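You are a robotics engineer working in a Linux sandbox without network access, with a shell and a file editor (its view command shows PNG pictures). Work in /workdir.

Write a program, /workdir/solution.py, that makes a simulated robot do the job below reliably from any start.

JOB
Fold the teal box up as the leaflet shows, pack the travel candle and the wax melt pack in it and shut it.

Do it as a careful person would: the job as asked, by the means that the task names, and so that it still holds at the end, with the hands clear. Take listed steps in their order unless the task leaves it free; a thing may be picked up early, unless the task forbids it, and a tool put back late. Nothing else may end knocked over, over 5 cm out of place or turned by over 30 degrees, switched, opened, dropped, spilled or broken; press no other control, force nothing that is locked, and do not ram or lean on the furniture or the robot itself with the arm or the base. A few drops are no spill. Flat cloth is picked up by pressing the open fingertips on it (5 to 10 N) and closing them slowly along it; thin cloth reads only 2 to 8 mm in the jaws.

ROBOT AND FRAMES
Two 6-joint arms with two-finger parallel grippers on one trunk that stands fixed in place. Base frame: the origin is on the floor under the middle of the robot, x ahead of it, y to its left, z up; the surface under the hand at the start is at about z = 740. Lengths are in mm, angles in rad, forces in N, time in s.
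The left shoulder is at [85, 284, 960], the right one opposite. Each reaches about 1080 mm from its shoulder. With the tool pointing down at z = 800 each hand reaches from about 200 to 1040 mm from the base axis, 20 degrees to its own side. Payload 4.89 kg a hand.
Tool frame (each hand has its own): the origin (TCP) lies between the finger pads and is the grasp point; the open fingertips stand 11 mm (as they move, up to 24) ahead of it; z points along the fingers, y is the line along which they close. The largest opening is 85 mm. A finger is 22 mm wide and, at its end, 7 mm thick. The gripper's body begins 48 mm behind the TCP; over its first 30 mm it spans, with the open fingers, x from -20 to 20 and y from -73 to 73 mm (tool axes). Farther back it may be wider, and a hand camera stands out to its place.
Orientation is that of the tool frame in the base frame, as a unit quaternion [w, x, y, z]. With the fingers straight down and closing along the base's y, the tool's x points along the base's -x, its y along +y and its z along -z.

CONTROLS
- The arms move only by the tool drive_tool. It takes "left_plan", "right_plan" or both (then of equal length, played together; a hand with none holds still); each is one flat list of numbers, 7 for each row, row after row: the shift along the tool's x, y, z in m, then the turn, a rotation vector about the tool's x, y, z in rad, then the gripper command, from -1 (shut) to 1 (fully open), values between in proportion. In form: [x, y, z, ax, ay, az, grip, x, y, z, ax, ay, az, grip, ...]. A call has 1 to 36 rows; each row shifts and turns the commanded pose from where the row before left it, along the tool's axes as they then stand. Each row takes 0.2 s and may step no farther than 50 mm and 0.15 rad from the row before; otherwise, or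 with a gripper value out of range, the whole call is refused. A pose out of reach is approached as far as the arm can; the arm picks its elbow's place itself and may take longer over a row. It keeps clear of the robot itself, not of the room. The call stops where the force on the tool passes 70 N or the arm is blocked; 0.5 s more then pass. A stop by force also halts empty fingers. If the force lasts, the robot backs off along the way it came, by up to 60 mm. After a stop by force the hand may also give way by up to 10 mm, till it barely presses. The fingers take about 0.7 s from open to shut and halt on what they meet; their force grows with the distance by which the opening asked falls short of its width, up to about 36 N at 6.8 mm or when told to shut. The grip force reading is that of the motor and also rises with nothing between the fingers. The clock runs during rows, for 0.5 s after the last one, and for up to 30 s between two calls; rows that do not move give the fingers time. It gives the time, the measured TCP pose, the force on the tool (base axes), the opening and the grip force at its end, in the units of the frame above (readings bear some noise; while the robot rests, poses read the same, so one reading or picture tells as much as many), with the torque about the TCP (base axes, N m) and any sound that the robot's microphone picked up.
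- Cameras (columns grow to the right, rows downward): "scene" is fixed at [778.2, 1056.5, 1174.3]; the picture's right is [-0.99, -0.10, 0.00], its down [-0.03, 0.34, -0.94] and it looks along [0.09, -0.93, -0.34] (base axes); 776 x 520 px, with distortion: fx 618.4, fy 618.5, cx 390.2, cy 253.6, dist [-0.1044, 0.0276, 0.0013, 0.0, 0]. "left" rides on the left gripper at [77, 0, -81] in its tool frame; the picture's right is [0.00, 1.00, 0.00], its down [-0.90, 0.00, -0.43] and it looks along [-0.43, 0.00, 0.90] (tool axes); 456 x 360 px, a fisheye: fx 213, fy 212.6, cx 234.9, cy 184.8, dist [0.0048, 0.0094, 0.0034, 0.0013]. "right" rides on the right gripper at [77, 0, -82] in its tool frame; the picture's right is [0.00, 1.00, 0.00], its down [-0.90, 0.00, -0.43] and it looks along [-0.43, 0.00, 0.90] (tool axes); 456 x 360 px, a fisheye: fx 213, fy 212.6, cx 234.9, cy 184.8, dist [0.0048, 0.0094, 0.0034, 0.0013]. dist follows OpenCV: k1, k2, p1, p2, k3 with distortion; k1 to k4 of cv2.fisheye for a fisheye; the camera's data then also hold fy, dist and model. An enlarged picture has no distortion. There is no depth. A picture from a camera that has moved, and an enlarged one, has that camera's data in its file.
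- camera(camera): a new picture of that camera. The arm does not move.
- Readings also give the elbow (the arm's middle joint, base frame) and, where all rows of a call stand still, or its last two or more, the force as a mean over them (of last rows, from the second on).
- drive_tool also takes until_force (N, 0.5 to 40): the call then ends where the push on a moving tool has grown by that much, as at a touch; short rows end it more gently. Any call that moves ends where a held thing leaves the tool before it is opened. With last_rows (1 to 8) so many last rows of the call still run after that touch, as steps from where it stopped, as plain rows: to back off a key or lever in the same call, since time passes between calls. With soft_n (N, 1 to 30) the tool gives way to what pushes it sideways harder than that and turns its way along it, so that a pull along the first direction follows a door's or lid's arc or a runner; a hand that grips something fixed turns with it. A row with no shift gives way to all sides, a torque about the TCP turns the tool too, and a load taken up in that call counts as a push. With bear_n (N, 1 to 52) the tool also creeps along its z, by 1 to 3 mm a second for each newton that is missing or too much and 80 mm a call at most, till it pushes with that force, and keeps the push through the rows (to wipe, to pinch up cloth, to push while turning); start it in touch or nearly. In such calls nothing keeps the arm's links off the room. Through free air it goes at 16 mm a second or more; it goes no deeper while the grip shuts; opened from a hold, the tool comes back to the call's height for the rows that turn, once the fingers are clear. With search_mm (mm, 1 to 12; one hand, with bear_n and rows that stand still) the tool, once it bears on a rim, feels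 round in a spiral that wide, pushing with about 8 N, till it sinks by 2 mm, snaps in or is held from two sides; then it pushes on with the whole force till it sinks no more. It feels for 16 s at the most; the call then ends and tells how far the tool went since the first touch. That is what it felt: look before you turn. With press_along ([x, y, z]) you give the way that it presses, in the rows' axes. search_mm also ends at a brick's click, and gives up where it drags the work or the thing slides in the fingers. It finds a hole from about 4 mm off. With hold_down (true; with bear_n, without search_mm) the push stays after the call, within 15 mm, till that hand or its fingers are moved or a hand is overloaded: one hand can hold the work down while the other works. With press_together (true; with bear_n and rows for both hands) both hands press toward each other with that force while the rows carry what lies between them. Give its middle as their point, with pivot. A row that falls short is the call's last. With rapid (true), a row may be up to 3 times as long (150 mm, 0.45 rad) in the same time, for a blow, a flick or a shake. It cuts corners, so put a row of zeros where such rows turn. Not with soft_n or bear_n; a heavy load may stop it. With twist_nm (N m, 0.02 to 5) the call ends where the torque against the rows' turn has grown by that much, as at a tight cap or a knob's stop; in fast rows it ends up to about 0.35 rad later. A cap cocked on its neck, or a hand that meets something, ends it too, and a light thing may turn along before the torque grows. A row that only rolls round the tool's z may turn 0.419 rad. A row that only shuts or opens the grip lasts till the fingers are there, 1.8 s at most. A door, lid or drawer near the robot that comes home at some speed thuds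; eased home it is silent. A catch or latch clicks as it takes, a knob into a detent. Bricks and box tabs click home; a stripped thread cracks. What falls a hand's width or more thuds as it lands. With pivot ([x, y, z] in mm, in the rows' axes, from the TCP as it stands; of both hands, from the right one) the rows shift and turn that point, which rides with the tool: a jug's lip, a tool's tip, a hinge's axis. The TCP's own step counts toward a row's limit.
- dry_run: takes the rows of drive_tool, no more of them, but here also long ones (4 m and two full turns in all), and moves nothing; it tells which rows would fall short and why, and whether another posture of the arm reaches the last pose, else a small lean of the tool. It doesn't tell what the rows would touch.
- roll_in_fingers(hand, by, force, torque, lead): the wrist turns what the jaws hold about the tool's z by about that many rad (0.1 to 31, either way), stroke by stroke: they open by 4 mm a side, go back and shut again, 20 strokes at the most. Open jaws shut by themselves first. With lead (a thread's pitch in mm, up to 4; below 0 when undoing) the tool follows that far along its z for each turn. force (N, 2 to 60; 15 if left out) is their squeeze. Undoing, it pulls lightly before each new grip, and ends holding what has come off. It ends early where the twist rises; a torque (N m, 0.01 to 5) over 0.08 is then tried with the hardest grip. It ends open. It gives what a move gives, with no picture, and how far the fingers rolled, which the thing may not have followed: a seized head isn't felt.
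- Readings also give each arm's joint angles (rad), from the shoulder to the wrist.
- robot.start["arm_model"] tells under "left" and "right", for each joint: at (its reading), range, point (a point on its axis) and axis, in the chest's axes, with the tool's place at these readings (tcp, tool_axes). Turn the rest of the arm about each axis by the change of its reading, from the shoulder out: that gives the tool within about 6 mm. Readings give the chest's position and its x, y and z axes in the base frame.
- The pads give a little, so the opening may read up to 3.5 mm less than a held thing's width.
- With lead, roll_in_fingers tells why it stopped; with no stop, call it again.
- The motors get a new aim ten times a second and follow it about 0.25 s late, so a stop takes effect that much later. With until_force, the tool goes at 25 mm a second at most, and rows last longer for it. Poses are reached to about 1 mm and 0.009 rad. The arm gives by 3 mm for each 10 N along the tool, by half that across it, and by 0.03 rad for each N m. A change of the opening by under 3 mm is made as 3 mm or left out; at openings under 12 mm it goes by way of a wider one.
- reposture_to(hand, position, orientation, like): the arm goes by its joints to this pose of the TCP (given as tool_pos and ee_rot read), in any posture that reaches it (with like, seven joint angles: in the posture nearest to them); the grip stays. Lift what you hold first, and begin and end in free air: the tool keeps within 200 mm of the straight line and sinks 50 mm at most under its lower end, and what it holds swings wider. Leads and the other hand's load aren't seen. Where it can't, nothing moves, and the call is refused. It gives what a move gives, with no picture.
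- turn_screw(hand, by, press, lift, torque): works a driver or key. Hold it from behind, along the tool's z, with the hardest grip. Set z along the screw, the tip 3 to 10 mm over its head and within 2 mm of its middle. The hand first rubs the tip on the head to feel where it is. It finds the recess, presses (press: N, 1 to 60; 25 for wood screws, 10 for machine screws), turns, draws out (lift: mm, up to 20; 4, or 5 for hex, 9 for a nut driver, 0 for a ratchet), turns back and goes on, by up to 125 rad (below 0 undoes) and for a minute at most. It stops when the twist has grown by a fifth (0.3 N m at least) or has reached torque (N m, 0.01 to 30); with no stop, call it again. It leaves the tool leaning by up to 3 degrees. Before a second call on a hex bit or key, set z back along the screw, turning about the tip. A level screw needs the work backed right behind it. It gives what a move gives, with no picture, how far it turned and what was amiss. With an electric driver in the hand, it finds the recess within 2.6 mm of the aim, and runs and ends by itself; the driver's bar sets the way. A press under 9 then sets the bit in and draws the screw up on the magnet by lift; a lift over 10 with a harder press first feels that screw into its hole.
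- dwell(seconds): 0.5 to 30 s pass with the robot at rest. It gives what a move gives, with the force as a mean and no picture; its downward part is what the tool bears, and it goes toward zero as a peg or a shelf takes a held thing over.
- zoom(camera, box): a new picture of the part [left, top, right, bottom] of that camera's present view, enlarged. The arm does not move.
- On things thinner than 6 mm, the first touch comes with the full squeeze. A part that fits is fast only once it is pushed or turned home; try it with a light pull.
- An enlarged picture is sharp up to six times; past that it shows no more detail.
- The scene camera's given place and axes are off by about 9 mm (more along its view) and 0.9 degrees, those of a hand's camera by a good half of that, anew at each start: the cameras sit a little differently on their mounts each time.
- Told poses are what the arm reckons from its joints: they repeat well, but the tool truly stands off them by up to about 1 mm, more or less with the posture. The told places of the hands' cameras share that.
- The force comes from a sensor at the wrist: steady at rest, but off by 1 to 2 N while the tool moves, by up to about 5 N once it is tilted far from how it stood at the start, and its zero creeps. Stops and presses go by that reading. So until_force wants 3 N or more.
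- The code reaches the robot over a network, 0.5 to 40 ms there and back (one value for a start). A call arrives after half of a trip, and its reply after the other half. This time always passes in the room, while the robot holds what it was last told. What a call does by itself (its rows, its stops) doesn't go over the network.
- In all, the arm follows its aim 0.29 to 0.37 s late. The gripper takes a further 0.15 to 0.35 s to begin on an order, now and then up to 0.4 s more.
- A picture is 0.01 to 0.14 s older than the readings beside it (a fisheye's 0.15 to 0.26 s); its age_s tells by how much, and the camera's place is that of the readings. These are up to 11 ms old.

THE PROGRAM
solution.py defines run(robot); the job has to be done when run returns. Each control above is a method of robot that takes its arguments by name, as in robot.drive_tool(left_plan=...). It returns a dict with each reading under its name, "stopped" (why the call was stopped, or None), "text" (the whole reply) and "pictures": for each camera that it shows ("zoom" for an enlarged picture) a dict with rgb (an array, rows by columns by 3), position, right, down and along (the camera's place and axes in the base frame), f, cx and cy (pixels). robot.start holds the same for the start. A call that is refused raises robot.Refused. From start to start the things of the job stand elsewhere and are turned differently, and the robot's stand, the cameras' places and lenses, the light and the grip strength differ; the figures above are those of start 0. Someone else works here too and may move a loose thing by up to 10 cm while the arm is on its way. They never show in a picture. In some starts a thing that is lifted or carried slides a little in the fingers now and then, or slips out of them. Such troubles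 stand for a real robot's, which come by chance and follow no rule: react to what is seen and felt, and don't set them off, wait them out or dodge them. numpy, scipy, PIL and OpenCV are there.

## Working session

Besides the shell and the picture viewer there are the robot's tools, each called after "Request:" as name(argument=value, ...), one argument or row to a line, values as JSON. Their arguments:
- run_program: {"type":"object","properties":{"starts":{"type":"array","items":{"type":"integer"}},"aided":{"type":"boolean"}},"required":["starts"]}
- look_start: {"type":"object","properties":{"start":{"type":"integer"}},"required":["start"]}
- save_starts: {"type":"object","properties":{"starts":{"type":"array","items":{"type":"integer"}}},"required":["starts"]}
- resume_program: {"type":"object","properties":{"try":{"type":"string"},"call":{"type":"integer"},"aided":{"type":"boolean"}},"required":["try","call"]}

Start 0 reads:
time: 0.0
left_tool_pos: [538.6, 370.1, 1045.3]
left_ee_rot: [0.0, 0.0, 1.0, 0.0]
left_ft_force: [0.0, 0.0, 0.0]
left_ft_torque: [0.0, 0.0, 0.0]
left_grip_width: 85.2
left_finger_force: 0.1
left_joint angles: [-0.178, -0.042, 0.0, 1.864, 1.822, 1.571, -0.178]
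left_elbow: [43.8, 409.9, 1385.0]
right_tool_pos: [643.0, -71.4, 982.5]
right_ee_rot: [0.0, 0.0, 1.0, 0.0]
right_ft_force: [0.0, 0.0, 0.0]
right_ft_torque: [0.0, 0.0, 0.0]
right_grip_width: 85.2
right_finger_force: 0.0
right_joint angles: [0.34, 0.466, 0.0, 1.401, 1.868, 1.571, 0.34]
right_elbow: [237.9, -350.0, 1340.0]
chest position: [0.1, 0.0, 959.8]
chest axes: [[1.0, -0.0002, 0.0], [0.0002, 1.0, 0.0], [0.0, 0.0, 1.0]]
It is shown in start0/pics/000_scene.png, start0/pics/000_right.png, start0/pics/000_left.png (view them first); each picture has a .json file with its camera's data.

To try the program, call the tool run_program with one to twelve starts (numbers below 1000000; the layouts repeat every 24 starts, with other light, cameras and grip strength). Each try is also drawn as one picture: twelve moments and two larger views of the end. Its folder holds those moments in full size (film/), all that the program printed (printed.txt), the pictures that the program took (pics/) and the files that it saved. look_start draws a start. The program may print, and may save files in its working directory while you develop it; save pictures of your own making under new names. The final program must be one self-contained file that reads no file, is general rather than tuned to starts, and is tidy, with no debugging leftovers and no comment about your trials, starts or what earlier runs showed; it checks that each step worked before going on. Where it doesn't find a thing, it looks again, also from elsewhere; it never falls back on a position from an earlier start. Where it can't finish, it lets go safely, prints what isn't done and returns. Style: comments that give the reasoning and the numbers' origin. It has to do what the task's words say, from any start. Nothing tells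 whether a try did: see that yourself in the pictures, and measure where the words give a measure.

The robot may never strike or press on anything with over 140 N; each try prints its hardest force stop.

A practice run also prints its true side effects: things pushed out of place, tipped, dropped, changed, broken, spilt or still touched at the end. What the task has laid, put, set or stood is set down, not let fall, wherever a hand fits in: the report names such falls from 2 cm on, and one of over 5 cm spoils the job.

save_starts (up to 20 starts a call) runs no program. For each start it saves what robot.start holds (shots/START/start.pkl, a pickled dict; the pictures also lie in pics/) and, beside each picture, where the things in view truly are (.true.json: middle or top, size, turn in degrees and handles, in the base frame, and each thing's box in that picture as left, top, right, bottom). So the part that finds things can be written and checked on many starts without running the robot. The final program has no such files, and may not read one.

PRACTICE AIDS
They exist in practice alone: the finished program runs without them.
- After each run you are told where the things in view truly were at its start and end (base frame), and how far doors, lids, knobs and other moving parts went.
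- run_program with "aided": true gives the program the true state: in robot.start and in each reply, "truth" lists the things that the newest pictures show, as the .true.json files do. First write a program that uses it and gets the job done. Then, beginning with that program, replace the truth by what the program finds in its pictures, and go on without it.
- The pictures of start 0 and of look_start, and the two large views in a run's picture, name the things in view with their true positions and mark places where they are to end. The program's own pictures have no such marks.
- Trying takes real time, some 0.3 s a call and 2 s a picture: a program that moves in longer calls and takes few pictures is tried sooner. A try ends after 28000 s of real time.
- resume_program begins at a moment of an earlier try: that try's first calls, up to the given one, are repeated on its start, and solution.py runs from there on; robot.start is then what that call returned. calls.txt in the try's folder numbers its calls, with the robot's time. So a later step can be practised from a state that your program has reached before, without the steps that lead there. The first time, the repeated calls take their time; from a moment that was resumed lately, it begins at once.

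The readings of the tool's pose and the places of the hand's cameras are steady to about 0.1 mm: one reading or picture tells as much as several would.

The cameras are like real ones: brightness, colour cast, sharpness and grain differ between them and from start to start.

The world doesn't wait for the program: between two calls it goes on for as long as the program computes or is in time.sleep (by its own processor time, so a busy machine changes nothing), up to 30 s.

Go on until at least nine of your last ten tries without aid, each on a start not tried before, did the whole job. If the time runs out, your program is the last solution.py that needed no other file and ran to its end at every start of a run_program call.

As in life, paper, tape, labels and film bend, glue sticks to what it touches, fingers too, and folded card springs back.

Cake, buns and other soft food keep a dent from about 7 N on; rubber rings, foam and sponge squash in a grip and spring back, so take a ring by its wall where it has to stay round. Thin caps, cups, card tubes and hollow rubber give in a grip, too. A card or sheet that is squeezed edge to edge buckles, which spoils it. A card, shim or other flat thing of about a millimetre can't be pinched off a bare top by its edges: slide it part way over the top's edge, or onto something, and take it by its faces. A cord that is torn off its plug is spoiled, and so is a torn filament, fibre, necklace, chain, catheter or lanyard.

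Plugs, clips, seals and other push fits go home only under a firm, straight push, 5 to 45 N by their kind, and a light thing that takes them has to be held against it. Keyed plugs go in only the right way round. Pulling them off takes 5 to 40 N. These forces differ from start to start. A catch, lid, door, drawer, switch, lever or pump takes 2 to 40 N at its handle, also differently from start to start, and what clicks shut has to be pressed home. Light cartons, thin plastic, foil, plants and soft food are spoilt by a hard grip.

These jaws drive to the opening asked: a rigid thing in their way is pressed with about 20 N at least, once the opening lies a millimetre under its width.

```bash
cd /workdir; ls -laR . | head -50; cat start0/pics/*.json; nproc; free -g
```

```text
.:
total 16
drwxr-xr-x  4 agent agent 4096 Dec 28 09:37 .
drwxr-xr-x 22 root  root  4096 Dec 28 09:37 ..
drwxr-xr-x  2 agent agent 4096 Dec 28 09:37 pics
drwxr-xr-x  3 agent agent 4096 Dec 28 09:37 start0

./pics:
total 8
drwxr-xr-x 2 agent agent 4096 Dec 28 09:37 .
drwxr-xr-x 4 agent agent 4096 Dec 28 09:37 ..

./start0:
total 12
drwxr-xr-x 3 agent agent 4096 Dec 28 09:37 .
drwxr-xr-x 4 agent agent 4096 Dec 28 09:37 ..
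drwxr-xr-x 2 agent agent 4096 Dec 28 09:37 pics

./start0/pics:
total 1048
drwxr-xr-x 2 agent agent   4096 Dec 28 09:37 .
drwxr-xr-x 3 agent agent   4096 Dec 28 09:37 ..
-rw-r--r-- 1 agent agent    266 Jan  1  1970 000_left.json
-rw-r--r-- 1 agent agent 247678 Jan  1  1970 000_left.png
-rw-r--r-- 1 agent agent    268 Jan  1  1970 000_right.json
-rw-r--r-- 1 agent agent 221392 Jan  1  1970 000_right.png
-rw-r--r-- 1 agent agent    272 Jan  1  1970 000_scene.json
-rw-r--r-- 1 agent agent 575165 Jan  1  1970 000_scene.png
{"position": [461.3, 369.9, 1126.8], "right": [-0.0007, 1.0, -0.0], "down": [0.9023, 0.0006, 0.4312], "along": [0.4312, 0.0003, -0.9023], "f": 213.0, "cx": 234.9, "cy": 184.8, "fy": 212.6, "dist": [0.0048, 0.0094, 0.0034, 0.0013], "model": "fisheye", "age_s": 0.194}{"position": [566.3, -70.9, 1065.1], "right": [-0.0009, 1.0, 0.0001], "down": [0.9024, 0.0008, 0.4308], "along": [0.4308, 0.0005, -0.9024], "f": 213.0, "cx": 234.9, "cy": 184.8, "fy": 212.6, "dist": [0.0048, 0.0094, 0.0034, 0.0013], "model": "fisheye", "age_s": 0.211}{"position": [778.2, 1056.5, 1174.3], "right": [-0.995, -0.1002, 0.0], "down": [-0.0344, 0.3415, -0.9393], "along": [0.0942, -0.9345, -0.3432], "f": 618.4, "cx": 390.2, "cy": 253.6, "fy": 618.5, "dist": [-0.1044, 0.0276, 0.0013, 0.0, 0], "model": "radial", "age_s": 0.067}2
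               total        used        free      shared  buff/cache   available
Mem:               3           0           3           0           0           3
Swap:              0           0           0
```

View /workdir/start0/pics/000_scene.png

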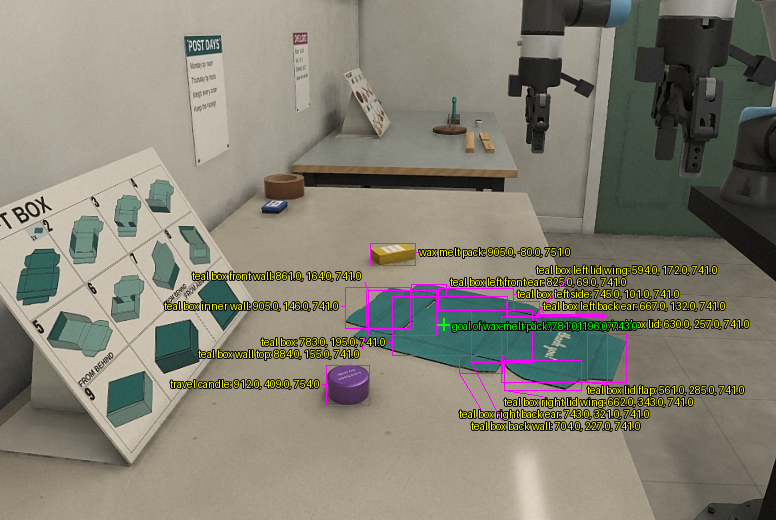

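View /workdir/start0/pics/000_right.png

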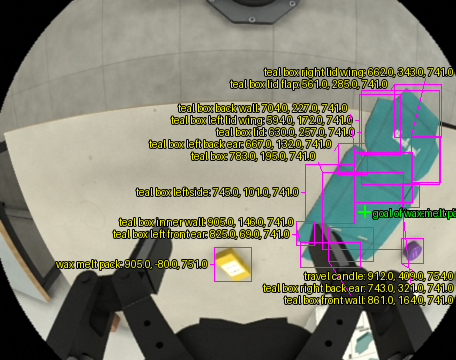

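View /workdir/start0/pics/000_left.png

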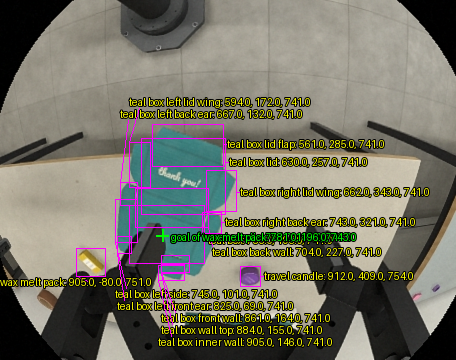

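Request:
save_starts(
  starts=[0,1,2,3,4,5,6,7,8,9,10,11,12,13,14,15,16,17,18,19],
)

```text
shots/0: start.pkl, pics/000_scene.true.json, pics/000_right.true.json, pics/000_left.true.json
shots/1: start.pkl, pics/000_scene.true.json, pics/000_right.true.json, pics/000_left.true.json
shots/2: start.pkl, pics/000_scene.true.json, pics/000_right.true.json, pics/000_left.true.json
shots/3: start.pkl, pics/000_scene.true.json, pics/000_right.true.json, pics/000_left.true.json
shots/4: start.pkl, pics/000_scene.true.json, pics/000_right.true.json, pics/000_left.true.json
shots/5: start.pkl, pics/000_scene.true.json, pics/000_right.true.json, pics/000_left.true.json
shots/6: start.pkl, pics/000_scene.true.json, pics/000_right.true.json, pics/000_left.true.json
shots/7: start.pkl, pics/000_scene.true.json, pics/000_right.true.json, pics/000_left.true.json
shots/8: start.pkl, pics/000_scene.true.json, pics/000_right.true.json, pics/000_left.true.json
shots/9: start.pkl, pics/000_scene.true.json, pics/000_right.true.json, pics/000_left.true.json
shots/10: start.pkl, pics/000_scene.true.json, pics/000_right.true.json, pics/000_left.true.json
shots/11: start.pkl, pics/000_scene.true.json, pics/000_right.true.json, pics/000_left.true.json
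shots/12: start.pkl, pics/000_scene.true.json, pics/000_right.true.json, pics/000_left.true.json
shots/13: start.pkl, pics/000_scene.true.json, pics/000_right.true.json, pics/000_left.true.json
shots/14: start.pkl, pics/000_scene.true.json, pics/000_right.true.json, pics/000_left.true.json
shots/15: start.pkl, pics/000_scene.true.json, pics/000_right.true.json, pics/000_left.true.json
shots/16: start.pkl, pics/000_scene.true.json, pics/000_right.true.json, pics/000_left.true.json
shots/17: start.pkl, pics/000_scene.true.json, pics/000_right.true.json, pics/000_left.true.json
shots/18: start.pkl, pics/000_scene.true.json, pics/000_right.true.json, pics/000_left.true.json
shots/19: start.pkl, pics/000_scene.true.json, pics/000_right.true.json, pics/000_left.true.json
```

Request:
save_starts(
  starts=[20,21,22,23],
)

```text
shots/20: start.pkl, pics/000_scene.true.json, pics/000_right.true.json, pics/000_left.true.json
shots/21: start.pkl, pics/000_scene.true.json, pics/000_right.true.json, pics/000_left.true.json
shots/22: start.pkl, pics/000_scene.true.json, pics/000_right.true.json, pics/000_left.true.json
shots/23: start.pkl, pics/000_scene.true.json, pics/000_right.true.json, pics/000_left.true.json
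```

```bash
cd /workdir; ls -R shots | head -30; cat shots/0/pics/*scene*.true.json; python3 -c "
import pickle
d=pickle.load(open('shots/0/start.pkl','rb'))
for k,v in d.items():
    if k!='pictures': print(k,v)
"
```

```text
shots:
0
1
10
11
12
13
14
15
16
17
18
19
2
20
21
22
23
3
4
5
6
7
8
9

shots/0:
pics
start.pkl

{"time_s": 0.0, "things": [{"name": "teal box", "centre": [783.0, 195.0, 741.0], "size": [163.0, 128.0, 3.0], "yaw": 68.0, "tilt": 0, "foot_top_z": [740.0, 743.0], "box": [392, 296, 507, 355]}, {"name": "travel candle", "centre": [912.0, 409.0, 754.0], "size": [53.0, 53.0, 28.0], "yaw": 38.0, "tilt": 0, "foot_top_z": [740.0, 768.0], "box": [326, 365, 369, 405]}, {"name": "teal box inside", "top": [781.0, 196.0, 743.0], "size": [136.0, 91.0], "yaw": 68.0}, {"name": "wax melt pack", "centre": [905.0, -80.0, 751.0], "size": [42.0, 80.0, 22.0], "yaw": -58.0, "tilt": 0, "foot_top_z": [740.0, 762.0], "box": [370, 243, 415, 265]}, {"name": "teal box left side", "centre": [745.0, 101.0, 741.0], "moves": "turns", "axis": [-0.93, 0.37, 0.0], "pivot": [752.0, 120.0, 741.0], "now": 0.0, "shut_open": [90.0, 0.0], "box": [438, 288, 513, 310]}, {"name": "teal box lid flap", "centre": [561.0, 285.0, 741.0], "handles": [[552.0, 288.0, 741.0]], "moves": "turns", "axis": [0.37, 0.93, 0.0], "pivot": [576.0, 278.0, 741.0], "now": -0.0, "shut_open": [90.0, 0.0], "box": [587, 333, 626, 382]}, {"name": "teal box left back ear", "centre": [667.0, 132.0, 741.0], "handles": [[654.0, 146.0, 741.0]], "moves": "turns", "axis": [0.37, 0.93, 0.0], "pivot": [688.0, 123.0, 741.0], "now": 0.0, "shut_open": [90.0, 0.0], "box": [506, 301, 539, 317]}, {"name": "teal box right lid wing", "centre": [662.0, 343.0, 741.0], "handles": [[657.0, 356.0, 741.0]], "moves": "turns", "axis": [0.93, -0.37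, 0.0], "pivot": [659.0, 328.0, 741.0], "now": 0.0, "shut_open": [90.0, 0.0], "box": [504, 360, 581, 390]}, {"name": "teal box left front ear", "centre": [825.0, 69.0, 741.0], "handles": [[846.0, 69.0, 741.0]], "moves": "turns", "axis": [-0.37, -0.93, 0.0], "pivot": [801.0, 77.0, 741.0], "now": -0.0, "shut_open": [90.0, 0.0], "box": [411, 284, 446, 296]}, {"name": "teal box lid", "centre": [630.0, 257.0, 741.0], "moves": "turns", "axis": [0.37, 0.93, 0.0], "pivot": [685.0, 235.0, 741.0], "now": -0.0, "shut_open": [90.0, 0.0], "box": [501, 316, 607, 382]}, {"name": "teal box left lid wing", "centre": [594.0, 172.0, 741.0], "handles": [[581.0, 166.0, 741.0]], "moves": "turns", "axis": [-0.93, 0.37, 0.0], "pivot": [601.0, 185.0, 741.0], "now": 0.0, "shut_open": [90.0, 0.0], "box": [536, 314, 602, 331]}, {"name": "teal box right back ear", "centre": [743.0, 321.0, 741.0], "handles": [[725.0, 324.0, 741.0]], "moves": "turns", "axis": [0.37, 0.93, 0.0], "pivot": [765.0, 313.0, 741.0], "now": 0.0, "shut_open": [90.0, 0.0], "box": [459, 355, 502, 373]}, {"name": "teal box back wall", "centre": [704.0, 227.0, 741.0], "moves": "turns", "axis": [0.37, 0.93, 0.0], "pivot": [723.0, 219.0, 741.0], "now": -0.0, "shut_open": [90.0, 0.0], "box": [471, 310, 532, 362]}, {"name": "teal box front wall", "centre": [861.0, 164.0, 741.0], "moves": "turns", "axis": [-0.37, -0.93, 0.0], "pivot": [842.0, 172.0, 741.0], "now": -0.0, "shut_open": [90.0, 0.0], "box": [368, 290, 436, 335]}, {"name": "teal box wall top", "centre": [884.0, 155.0, 741.0], "moves": "turns", "axis": [-0.37, -0.93, 0.0], "pivot": [880.0, 156.0, 741.0], "now": -0.0, "shut_open": [90.0, 0.0], "box": [366, 290, 413, 329]}, {"name": "teal box inner wall", "centre": [905.0, 146.0, 741.0], "handles": [[917.0, 142.0, 741.0]], "moves":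 "turns", "axis": [-0.37, -0.93, 0.0], "pivot": [887.0, 154.0, 741.0], "now": -0.0, "shut_open": [90.0, 0.0], "box": [345, 287, 410, 328]}]}stopped None
text time: 0.0
left_tool_pos: [538.6, 370.1, 1045.3]
left_ee_rot: [0.0, 0.0, 1.0, 0.0]
left_ft_force: [0.0, 0.0, 0.0]
left_ft_torque: [0.0, 0.0, 0.0]
left_grip_width: 85.2
left_finger_force: 0.1
left_joint angles: [-0.178, -0.042, 0.0, 1.864, 1.822, 1.571, -0.178]
left_elbow: [43.8, 409.9, 1385.0]
right_tool_pos: [643.0, -71.4, 982.5]
right_ee_rot: [0.0, 0.0, 1.0, 0.0]
right_ft_force: [0.0, 0.0, 0.0]
right_ft_torque: [0.0, 0.0, 0.0]
right_grip_width: 85.2
right_finger_force: 0.0
right_joint angles: [0.34, 0.466, 0.0, 1.401, 1.868, 1.571, 0.34]
right_elbow: [237.9, -350.0, 1340.0]
chest position: [0.1, 0.0, 959.8]
chest axes: [[1.0, -0.0002, 0.0], [0.0002, 1.0, 0.0], [0.0, 0.0, 1.0]]
time 0.0
left_tool_pos [538.6, 370.1, 1045.3]
left_ee_rot [0.0, 0.0, 1.0, 0.0]
left_ft_force [0.0, 0.0, 0.0]
left_ft_torque [0.0, 0.0, 0.0]
left_grip_width 85.2
left_finger_force 0.1
left_joint angles [-0.178, -0.042, 0.0, 1.864, 1.822, 1.571, -0.178]
left_elbow [43.8, 409.9, 1385.0]
right_tool_pos [643.0, -71.4, 982.5]
right_ee_rot [0.0, 0.0, 1.0, 0.0]
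right_ft_force [0.0, 0.0, 0.0]
right_ft_torque [0.0, 0.0, 0.0]
right_grip_width 85.2
right_finger_force 0.0
right_joint angles [0.34, 0.466, 0.0, 1.401, 1.868, 1.571, 0.34]
right_elbow [237.9, -350.0, 1340.0]
chest position [0.1, 0.0, 959.8]
chest axes [[1.0, -0.0002, 0.0], [0.0002, 1.0, 0.0], [0.0, 0.0, 1.0]]
arm_model {'left': {'at': [-0.17855, -0.04154, 0.0, 1.86331, 1.82212, 1.57097, -0.17872], 'range': [[-2.96706, 2.96706], [-1.65806, 1.95477], [0.0, 0.0], [0.03491, 2.86234], [-1.15192, 4.76475], [-2.96706, 2.96706], [-3.05433, 3.05433]], 'point': [[60.0, 420.0, 0.0], [84.5, 284.2, 0.0], [84.5, 284.2, 0.0], [43.9, 410.0, 424.6], [417.6, 477.4, 327.3], [440.1, 352.5, 327.3], [538.6, 370.2, 227.3]], 'axis': [[0.0, 0.0, -1.0], [-0.1776, 0.9841, 0.0], [0.0, 0.0, 0.0], [-0.1776, 0.9841, 0.0], [0.1776, -0.9841, 0.0], [0.9841, 0.1776, 0.0002], [-0.0002, -0.0001, 1.0]], 'slides': [False, False, False, False, False, False, False], 'tcp': [538.6, 370.3, 85.2], 'tool_axes': [[-1.0, 0.0002, -0.0002], [0.0002, 1.0, 0.0001], [0.0002, 0.0001, -1.0]]}, 'right': {'at': [0.34069, 0.4667, 0.0, 1.4015, 1.8682, 1.57062, 0.34069], 'range': [[-2.96706, 2.96706], [-1.65806, 1.95477], [0.0, 0.0], [0.03491, 2.86234], [-1.15192, 4.76475], [-2.96706, 2.96706], [-3.05433, 3.05433]], 'point': [[60.0, -420.0, 0.0], [13.9, -289.9, 0.0], [13.9, -289.9, 0.0], [237.9, -349.5, 379.5], [591.2, -224.3, 264.6], [548.7, -104.6, 264.6], [643.0, -71.2, 164.6]], 'axis': [[0.0, 0.0, 1.0], [-0.3341, 0.9425, 0.0], [0.0, 0.0, 0.0], [-0.3341, 0.9425, 0.0], [0.3341, -0.9425, 0.0], [-0.9425, -0.3341, 0.0001], [-0.0001, 0.0001, -1.0]], 'slides': [False, False, False, False, False, False, False], 'tcp': [643.0, -71.2, 22.6], 'tool_axes': [[-1.0, 0.0001, 0.0001], [0.0001, 1.0, 0.0001], [-0.0001, 0.0001, -1.0]]}}
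```

```bash
cd /workdir; python3 -c "
import json,glob
for s in range(24):
    T={}
    for c in ['scene','left','right']:
        for t in json.load(open(f'shots/{s}/pics/000_{c}.true.json'))['things']:
            T[t['name']]=t
    import pickle
    d=pickle.load(open(f'shots/{s}/start.pkl','rb'))
    b=T['teal box']
    lid=T.get('teal box lid',{}).get('centre')
    print(s,b['centre'],b['size'],b['yaw'],'lid',lid,'|',[(k,T[k]['centre'],T[k]['size'],T[k]['yaw']) for k in T if not k.startswith('teal box')], T['teal box inside']['size'], d['left_tool_pos'],d['right_tool_pos'],d['pictures']['scene']['position'],d['chest position'])
"
python3 -c "
import cv2,numpy as np
ims=[cv2.resize(cv2.imread(f'/workdir/shots/{s}/pics/000_scene.png'),(388,260),interpolation=cv2.INTER_AREA) for s in range(24)]
cv2.imwrite('/workdir/pics/all_scene.png',np.vstack([np.hstack(ims[i*4:i*4+4]) for i in range(6)]))
"
```

```text
0 [783.0, 195.0, 741.0] [163.0, 128.0, 3.0] 68.0 lid [630.0, 257.0, 741.0] | [('travel candle', [912.0, 409.0, 754.0], [53.0, 53.0, 28.0], 38.0), ('wax melt pack', [905.0, -80.0, 751.0], [42.0, 80.0, 22.0], -58.0)] [136.0, 91.0] [538.6, 370.1, 1045.3] [643.0, -71.4, 982.5] [ 778.2 1056.5 1174.3] [0.1, 0.0, 959.8]
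1 [758.0, 51.0, 741.0] [163.0, 128.0, 3.0] 20.0 lid [701.0, 205.0, 741.0] | [('travel candle', [919.0, 281.0, 754.0], [53.0, 53.0, 28.0], -113.0), ('wax melt pack', [1036.0, 7.0, 751.0], [42.0, 80.0, 22.0], -150.0), ('leaflet', [1103.0, 351.0, 873.0], [420.0, 193.0, 265.0], -91.0)] [136.0, 91.0] [724.4, 356.8, 991.7] [523.8, -201.2, 1038.9] [ 179.4  762.8 1139.8] [-0.0, 0.1, 959.9]
2 [777.0, -17.0, 741.0] [163.0, 128.0, 3.0] -107.0 lid [934.0, -65.0, 741.0] | [('travel candle', [902.0, 254.0, 754.0], [53.0, 53.0, 28.0], -113.0), ('wax melt pack', [869.0, -218.0, 751.0], [42.0, 80.0, 22.0], 143.0)] [136.0, 91.0] [613.3, 231.3, 1080.7] [652.1, -233.6, 1028.3] [ 293.1 -634.9 1083.9] [-0.0, 0.0, 959.8]
3 [671.0, -78.0, 741.0] [163.0, 128.0, 3.0] -24.0 lid None | [('travel candle', [882.0, -6.0, 754.0], [53.0, 53.0, 28.0], -152.0), ('wax melt pack', [886.0, -116.0, 751.0], [42.0, 80.0, 22.0], 71.0)] [136.0, 91.0] [592.6, 234.7, 1070.0] [647.1, -298.0, 978.2] [ 107.5  685.6 1092.6] [-0.0, -0.0, 960.0]
4 [694.0, 57.0, 741.0] [163.0, 128.0, 3.0] -86.0 lid None | [('travel candle', [719.0, 297.0, 754.0], [53.0, 53.0, 28.0], 152.0), ('wax melt pack', [886.0, -186.0, 751.0], [42.0, 80.0, 22.0], -28.0)] [136.0, 91.0] [592.1, 296.2, 1028.8] [692.8, -230.8, 993.7] [ 327.2 -615.9 1210.1] [-0.1, -0.1, 960.0]
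5 [770.0, -168.0, 741.0] [163.0, 128.0, 3.0] -126.0 lid None | [('travel candle', [630.0, 52.0, 754.0], [53.0, 53.0, 28.0], -8.0), ('wax melt pack', [755.0, -412.0, 751.0], [42.0, 80.0, 22.0], -127.0)] [136.0, 91.0] [558.6, 44.0, 1025.9] [580.5, -359.1, 1065.6] [  11.4  919.3 1117.6] [0.1, -0.2, 959.9]
6 [726.0, -68.0, 741.0] [163.0, 128.0, 3.0] 153.0 lid [652.0, -215.0, 741.0] | [('travel candle', [995.0, -157.0, 754.0], [53.0, 53.0, 28.0], -23.0), ('wax melt pack', [963.0, -33.0, 751.0], [42.0, 80.0, 22.0], -175.0)] [136.0, 91.0] [546.5, 124.6, 1040.9] [701.2, -305.5, 1004.4] [ 164.9  639.8 1203.3] [-0.2, 0.1, 960.0]
7 [726.0, -53.0, 741.0] [163.0, 128.0, 3.0] 32.0 lid [638.0, 86.0, 741.0] | [('travel candle', [911.0, 210.0, 754.0], [53.0, 53.0, 28.0], -132.0), ('wax melt pack', [1033.0, -80.0, 751.0], [42.0, 80.0, 22.0], 89.0)] [136.0, 91.0] [614.3, 283.1, 1079.6] [676.5, -275.2, 1023.1] [ 118.2 -534.7 1142.6] [-0.2, 0.2, 960.1]
8 [676.0, 20.0, 741.0] [163.0, 128.0, 3.0] -153.0 lid [751.0, -127.0, 741.0] | [('travel candle', [1004.0, 14.0, 754.0], [53.0, 53.0, 28.0], 24.0), ('wax melt pack', [667.0, -294.0, 751.0], [42.0, 80.0, 22.0], 96.0)] [136.0, 91.0] [584.6, 164.1, 1044.3] [512.5, -227.0, 1011.6] [ 541.8  986.4 1066.7] [0.1, 0.2, 960.2]
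9 [666.0, -178.0, 741.0] [163.0, 128.0, 3.0] 139.0 lid [559.0, -303.0, 741.0] | [('travel candle', [949.0, -58.0, 754.0], [53.0, 53.0, 28.0], 122.0), ('wax melt pack', [957.0, -256.0, 751.0], [42.0, 80.0, 22.0], -150.0)] [136.0, 91.0] [555.6, 73.9, 1082.4] [494.0, -335.8, 1010.4] [ 428.2  950.8 1268.5] [0.0, -0.1, 959.9]
10 [768.0, 116.0, 741.0] [163.0, 128.0, 3.0] 144.0 lid [672.0, -16.0, 741.0] | [('travel candle', [713.0, 342.0, 754.0], [53.0, 53.0, 28.0], -48.0), ('wax melt pack', [955.0, 26.0, 751.0], [42.0, 80.0, 22.0], -57.0), ('leaflet', [1003.0, 463.0, 873.0], [420.0, 193.0, 265.0], -98.0)] [136.0, 91.0] [608.5, 476.3, 976.4] [636.8, -177.9, 1034.6] [ 581.3 1076.4 1163.2] [-0.1, -0.1, 959.9]
11 [792.0, -145.0, 741.0] [163.0, 128.0, 3.0] -81.0 lid None | [('travel candle', [691.0, 135.0, 754.0], [53.0, 53.0, 28.0], 86.0), ('wax melt pack', [919.0, -314.0, 751.0], [42.0, 80.0, 22.0], 99.0), ('leaflet', [991.0, 284.0, 873.0], [420.0, 193.0, 265.0], -86.0)] [136.0, 91.0] [600.6, 177.7, 1013.9] [662.3, -364.5, 1060.4] [ 339.2 -741.2 1101.7] [-0.2, 0.0, 959.9]
12 [734.0, -19.0, 741.0] [163.0, 128.0, 3.0] -18.0 lid None | [('travel candle', [760.0, 417.0, 754.0], [53.0, 53.0, 28.0], 16.0), ('wax melt pack', [990.0, -10.0, 751.0], [42.0, 80.0, 22.0], 146.0)] [136.0, 91.0] [658.6, 407.0, 1037.7] [645.5, -205.1, 993.9] [ 165.1  855.1 1124.8] [0.1, -0.2, 959.9]
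13 [777.0, 95.0, 741.0] [163.0, 128.0, 3.0] 22.0 lid [714.0, 247.0, 741.0] | [('travel candle', [1005.0, 93.0, 754.0], [53.0, 53.0, 28.0], 119.0), ('wax melt pack', [1002.0, -79.0, 751.0], [42.0, 80.0, 22.0], 88.0)] [136.0, 91.0] [707.5, 324.6, 1026.7] [691.5, -258.8, 975.7] [ 324.4  874.1 1206.1] [-0.0, -0.1, 960.1]
14 [817.0, 89.0, 741.0] [163.0, 128.0, 3.0] 131.0 lid [692.0, -17.0, 741.0] | [('travel candle', [933.0, 242.0, 754.0], [53.0, 53.0, 28.0], 18.0), ('wax melt pack', [829.0, -325.0, 751.0], [42.0, 80.0, 22.0], 88.0)] [136.0, 91.0] [681.8, 386.1, 997.7] [519.7, -209.6, 1023.9] [ 636.8  951.9 1152.4] [-0.1, -0.1, 960.0]
15 [735.0, -130.0, 741.0] [163.0, 128.0, 3.0] -105.0 lid [894.0, -173.0, 741.0] | [('travel candle', [817.0, 123.0, 754.0], [53.0, 53.0, 28.0], 78.0), ('wax melt pack', [739.0, -315.0, 751.0], [42.0, 80.0, 22.0], -130.0)] [136.0, 91.0] [581.1, 200.7, 1073.0] [651.4, -331.6, 995.7] [ 569.   832.5 1136. ] [0.0, -0.0, 960.0]
16 [830.0, 32.0, 741.0] [163.0, 128.0, 3.0] 60.0 lid None | [('travel candle', [926.0, 209.0, 754.0], [53.0, 53.0, 28.0], 43.0), ('wax melt pack', [785.0, -204.0, 751.0], [42.0, 80.0, 22.0], 12.0)] [136.0, 91.0] [380.1, 623.9, 1046.8] [624.3, -260.9, 1072.3] [ 359.4 -746.4 1087.8] [-0.1, 0.1, 960.0]
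17 [759.0, 154.0, 741.0] [163.0, 128.0, 3.0] -127.0 lid None | [('travel candle', [942.0, 380.0, 754.0], [53.0, 53.0, 28.0], -87.0), ('wax melt pack', [945.0, -148.0, 751.0], [42.0, 80.0, 22.0], 101.0)] [136.0, 91.0] [603.1, 353.4, 988.5] [429.6, -554.4, 1057.8] [ 609.6 1028.9 1146.6] [-0.1, 0.1, 960.0]
18 [713.0, 0.0, 741.0] [163.0, 128.0, 3.0] -154.0 lid [786.0, -147.0, 741.0] | [('travel candle', [932.0, 168.0, 754.0], [53.0, 53.0, 28.0], -4.0), ('wax melt pack', [967.0, 31.0, 751.0], [42.0, 80.0, 22.0], -104.0)] [136.0, 91.0] [551.2, 251.5, 997.1] [578.0, -148.9, 1013.0] [ 414.2 -735.6 1143.4] [-0.0, -0.0, 960.1]
19 [720.0, -17.0, 741.0] [163.0, 128.0, 3.0] -99.0 lid None | [('travel candle', [789.0, 356.0, 754.0], [53.0, 53.0, 28.0], 40.0), ('wax melt pack', [746.0, -217.0, 751.0], [42.0, 80.0, 22.0], -139.0)] [136.0, 91.0] [563.3, 221.5, 1067.2] [571.0, -291.2, 988.3] [  63.3 -487.  1122.5] [0.1, 0.1, 960.0]
20 [776.0, -45.0, 741.0] [163.0, 128.0, 3.0] -12.0 lid [810.0, 116.0, 741.0] | [('travel candle', [940.0, -46.0, 754.0], [53.0, 53.0, 28.0], -27.0), ('wax melt pack', [950.0, -335.0, 751.0], [42.0, 80.0, 22.0], -42.0)] [136.0, 91.0] [546.2, 125.5, 1071.2] [563.9, -299.8, 1034.5] [ 191.9  597.2 1191.4] [-0.1, 0.0, 960.1]
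21 [719.0, -193.0, 741.0] [163.0, 128.0, 3.0] -81.0 lid None | [('travel candle', [808.0, 87.0, 754.0], [53.0, 53.0, 28.0], -140.0), ('wax melt pack', [910.0, -343.0, 751.0], [42.0, 80.0, 22.0], -166.0)] [136.0, 91.0] [555.1, 79.8, 997.6] [667.4, -438.7, 1077.8] [  13.3 -978.  1305.3] [0.0, 0.0, 960.0]
22 [750.0, -100.0, 741.0] [163.0, 128.0, 3.0] -49.0 lid [874.0, 7.0, 741.0] | [('travel candle', [614.0, 104.0, 754.0], [53.0, 53.0, 28.0], -86.0), ('wax melt pack', [712.0, -354.0, 751.0], [42.0, 80.0, 22.0], 98.0)] [136.0, 91.0] [625.6, 110.3, 976.4] [556.0, -418.6, 1064.9] [ 862.4  990.3 1294.5] [0.2, 0.1, 959.9]
23 [716.0, -115.0, 741.0] [163.0, 128.0, 3.0] -83.0 lid None | [('travel candle', [922.0, 155.0, 754.0], [53.0, 53.0, 28.0], 26.0), ('wax melt pack', [853.0, -262.0, 751.0], [42.0, 80.0, 22.0], 161.0)] [136.0, 91.0] [533.5, 172.0, 1043.8] [592.0, -282.1, 1078.3] [ 309.1 -706.6 1180.8] [0.1, 0.0, 959.9]
```

View /workdir/pics/all_scene.png

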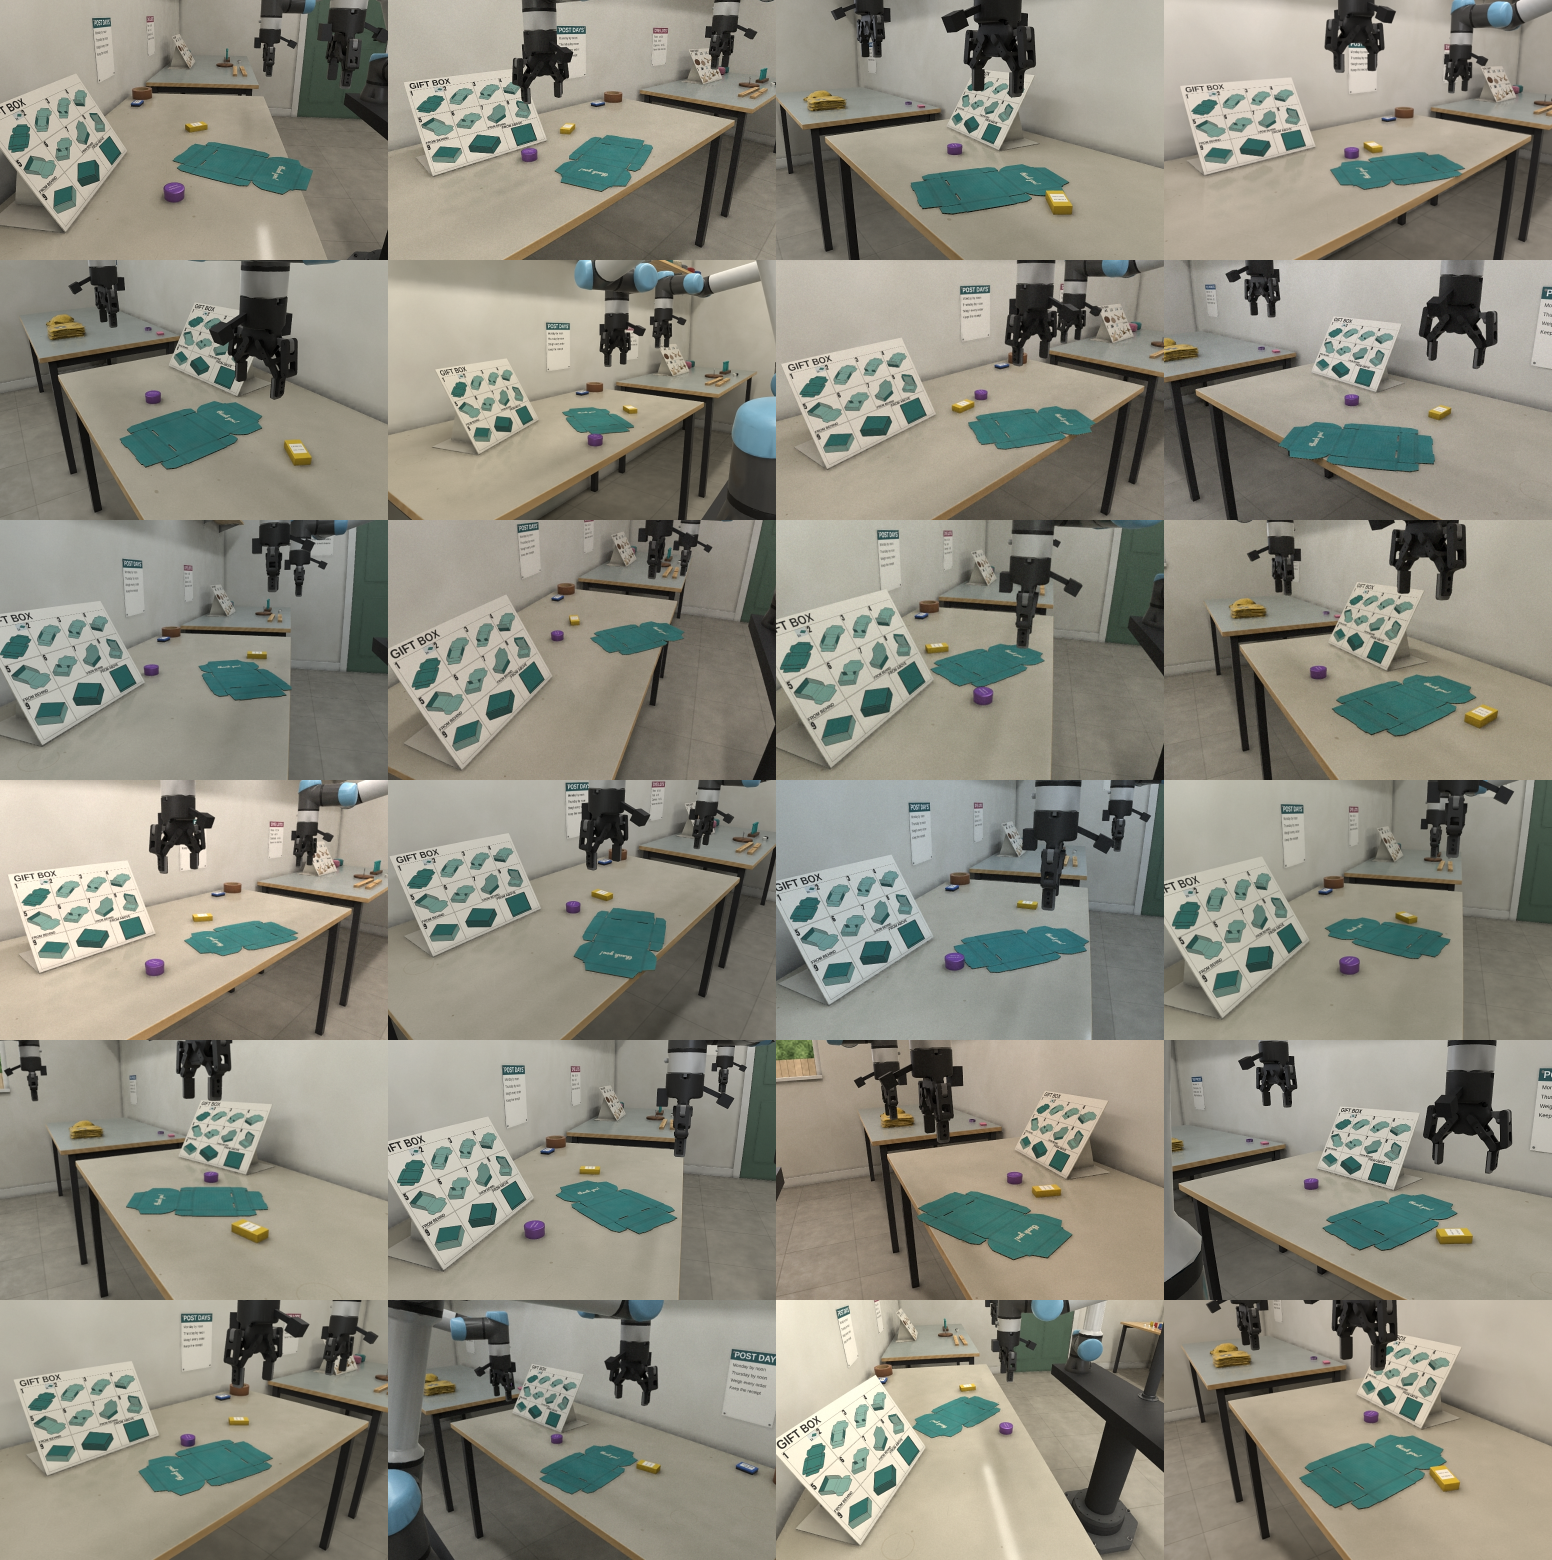

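```bash
cd /workdir; cat > solution.py <<'EOF'
import numpy as np, cv2
def run(robot):
    i=0
    for box in ([10,130,310,380],[20,160,170,260],[150,160,300,260],[30,220,180,320],[150,210,300,310],[40,280,190,380],[160,260,310,360],[370,270,620,400]):
        r=robot.zoom(camera='scene',box=box)
        print(r['text'], r['pictures']['zoom']['rgb'].shape)
EOF
```

```text
(no output)
```

Request:
run_program(
  starts=[12],
  aided=true,
)

```text
start 12: the program ran to its end; ended at 0 s after 8 calls; force stops 0; side effects: none; picture: runs/003_start12/film.png
truly, at the start (base frame, mm): teal box middle [734.0, -19.0, 741.0], turned -18.0 degrees; travel candle middle [760.0, 417.0, 754.0], turned 16.0 degrees; teal box inside top [735.0, -17.0, 743.0], turned -18.0 degrees; wax melt pack middle [990.0, -10.0, 751.0], turned 146.0 degrees; teal box inner wall middle [694.0, -145.0, 741.0], turned to 0.0 degrees (shut 90.0, open 0.0); teal box wall top middle [701.0, -122.0, 741.0], turned to -0.0 degrees (shut 90.0, open 0.0); teal box front wall middle [709.0, -99.0, 741.0], turned to -0.0 degrees (shut 90.0, open 0.0); teal box left front ear middle [611.0, -70.0, 741.0], turned to -0.0 degrees (shut 90.0, open 0.0); teal box right front ear middle [805.0, -132.0, 741.0], turned to -0.0 degrees (shut 90.0, open 0.0); teal box left side middle [637.0, 12.0, 741.0], turned to 0.0 degrees (shut 90.0, open 0.0); teal box right side middle [832.0, -50.0, 741.0], turned to 0.0 degrees (shut 90.0, open 0.0); teal box left lid wing middle [697.0, 168.0, 741.0], turned to 0.0 degrees (shut 90.0, open 0.0); teal box back wall middle [760.0, 62.0, 741.0], turned to -0.0 degrees (shut 90.0, open 0.0); teal box lid flap middle [807.0, 209.0, 741.0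], turned to 0.0 degrees (shut 90.0, open 0.0); teal box left back ear middle [663.0, 92.0, 741.0], turned to 0.0 degrees (shut 90.0, open 0.0); teal box right back ear middle [857.0, 30.0, 741.0], turned to 0.0 degrees (shut 90.0, open 0.0)
truly, at the end (base frame, mm): teal box middle [734.0, -19.0, 741.0], turned -18.0 degrees; travel candle middle [760.0, 417.0, 754.0], turned 16.0 degrees; teal box inside top [735.0, -17.0, 743.0], turned -18.0 degrees; wax melt pack middle [990.0, -10.0, 751.0], turned 146.0 degrees; teal box inner wall middle [694.0, -145.0, 741.0], turned to 0.0 degrees (shut 90.0, open 0.0); teal box wall top middle [701.0, -122.0, 741.0], turned to -0.0 degrees (shut 90.0, open 0.0); teal box front wall middle [709.0, -99.0, 741.0], turned to -0.0 degrees (shut 90.0, open 0.0); teal box left front ear middle [611.0, -70.0, 741.0], turned to -0.0 degrees (shut 90.0, open 0.0); teal box right front ear middle [805.0, -132.0, 741.0], turned to -0.0 degrees (shut 90.0, open 0.0); teal box left side middle [637.0, 12.0, 741.0], turned to 0.0 degrees (shut 90.0, open 0.0); teal box right side middle [832.0, -50.0, 741.0], turned to 0.0 degrees (shut 90.0, open 0.0); teal box left lid wing middle [697.0, 168.0, 741.0], turned to 0.0 degrees (shut 90.0, open 0.0); teal box back wall middle [760.0, 62.0, 741.0], turned to -0.0 degrees (shut 90.0, open 0.0); teal box lid flap middle [807.0, 209.0, 741.0], turned to 0.0 degrees (shut 90.0, open 0.0); teal box left back ear middle [663.0, 92.0, 741.0], turned to 0.0 degrees (shut 90.0, open 0.0); teal box right back ear middle [857.0, 30.0, 741.0], turned to 0.0 degrees (shut 90.0, open 0.0)
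truly, parts that move: teal box inner wall turns from 90 (shut) to 0 (open) degrees: 0 at the start, 0 to 0 on the way, 0 at the end; teal box wall top turns from 90 (shut) to 0 (open) degrees: -0 at the start, -0 to -0 on the way, -0 at the end; teal box front wall turns from 90 (shut) to 0 (open) degrees: -0 at the start, -0 to -0 on the way, -0 at the end; teal box left front ear turns from 90 (shut) to 0 (open) degrees: -0 at the start, -0 to -0 on the way, -0 at the end; teal box right front ear turns from 90 (shut) to 0 (open) degrees: -0 at the start, -0 to -0 on the way, -0 at the end; teal box left side turns from 90 (shut) to 0 (open) degrees: 0 at the start, 0 to 0 on the way, 0 at the end; teal box right side turns from 90 (shut) to 0 (open) degrees: 0 at the start, 0 to 0 on the way, 0 at the end; teal box left lid wing turns from 90 (shut) to 0 (open) degrees: 0 at the start, 0 to 0 on the way, 0 at the end
1.98 times; it has an f, cx and cy of its own (519, 776, 3)
4.75 times; it has an f, cx and cy of its own (519, 776, 3)
5.01 times; it has an f, cx and cy of its own (519, 776, 3)
4.79 times; it has an f, cx and cy of its own (519, 776, 3)
5.03 times; it has an f, cx and cy of its own (519, 776, 3)
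4.79 times; it has an f, cx and cy of its own (519, 776, 3)
5.03 times; it has an f, cx and cy of its own (519, 776, 3)
3.04 times; it has an f, cx and cy of its own (519, 776, 3)
```

```bash
cd /workdir; ls -R runs/003_start12; cat runs/003_start12/calls.txt; python3 -c "
import cv2,numpy as np,glob
f=sorted(glob.glob('runs/003_start12/pics/*zoom.png'))
print(f)
ims=[cv2.imread(x) for x in f]
cv2.imwrite('pics/leaf.png',np.vstack([np.hstack(ims[1+i*2:1+i*2+2]) for i in range(3)]))
"
```

```text
runs/003_start12:
calls.txt
film
film.png
pics
printed.txt
solution.py

runs/003_start12/film:
00_0s.png
01_0s.png
02_0s.png
03_0s.png
04_0s.png
05_0s.png
06_0s.png
07_0s.png
08_0s.png
09_0s.png
10_0s.png
11_0s.png

runs/003_start12/pics:
000_left.json
000_left.png
000_right.json
000_right.png
000_scene.json
000_scene.png
001_zoom.json
001_zoom.png
002_zoom.json
002_zoom.png
003_zoom.json
003_zoom.png
004_zoom.json
004_zoom.png
005_zoom.json
005_zoom.png
006_zoom.json
006_zoom.png
007_zoom.json
007_zoom.png
008_zoom.json
008_zoom.png
1 0.0 s zoom
2 0.1 s zoom
3 0.1 s zoom
4 0.1 s zoom
5 0.2 s zoom
6 0.2 s zoom
7 0.2 s zoom
8 0.2 s zoom
['runs/003_start12/pics/001_zoom.png', 'runs/003_start12/pics/002_zoom.png', 'runs/003_start12/pics/003_zoom.png', 'runs/003_start12/pics/004_zoom.png', 'runs/003_start12/pics/005_zoom.png', 'runs/003_start12/pics/006_zoom.png', 'runs/003_start12/pics/007_zoom.png', 'runs/003_start12/pics/008_zoom.png']
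```

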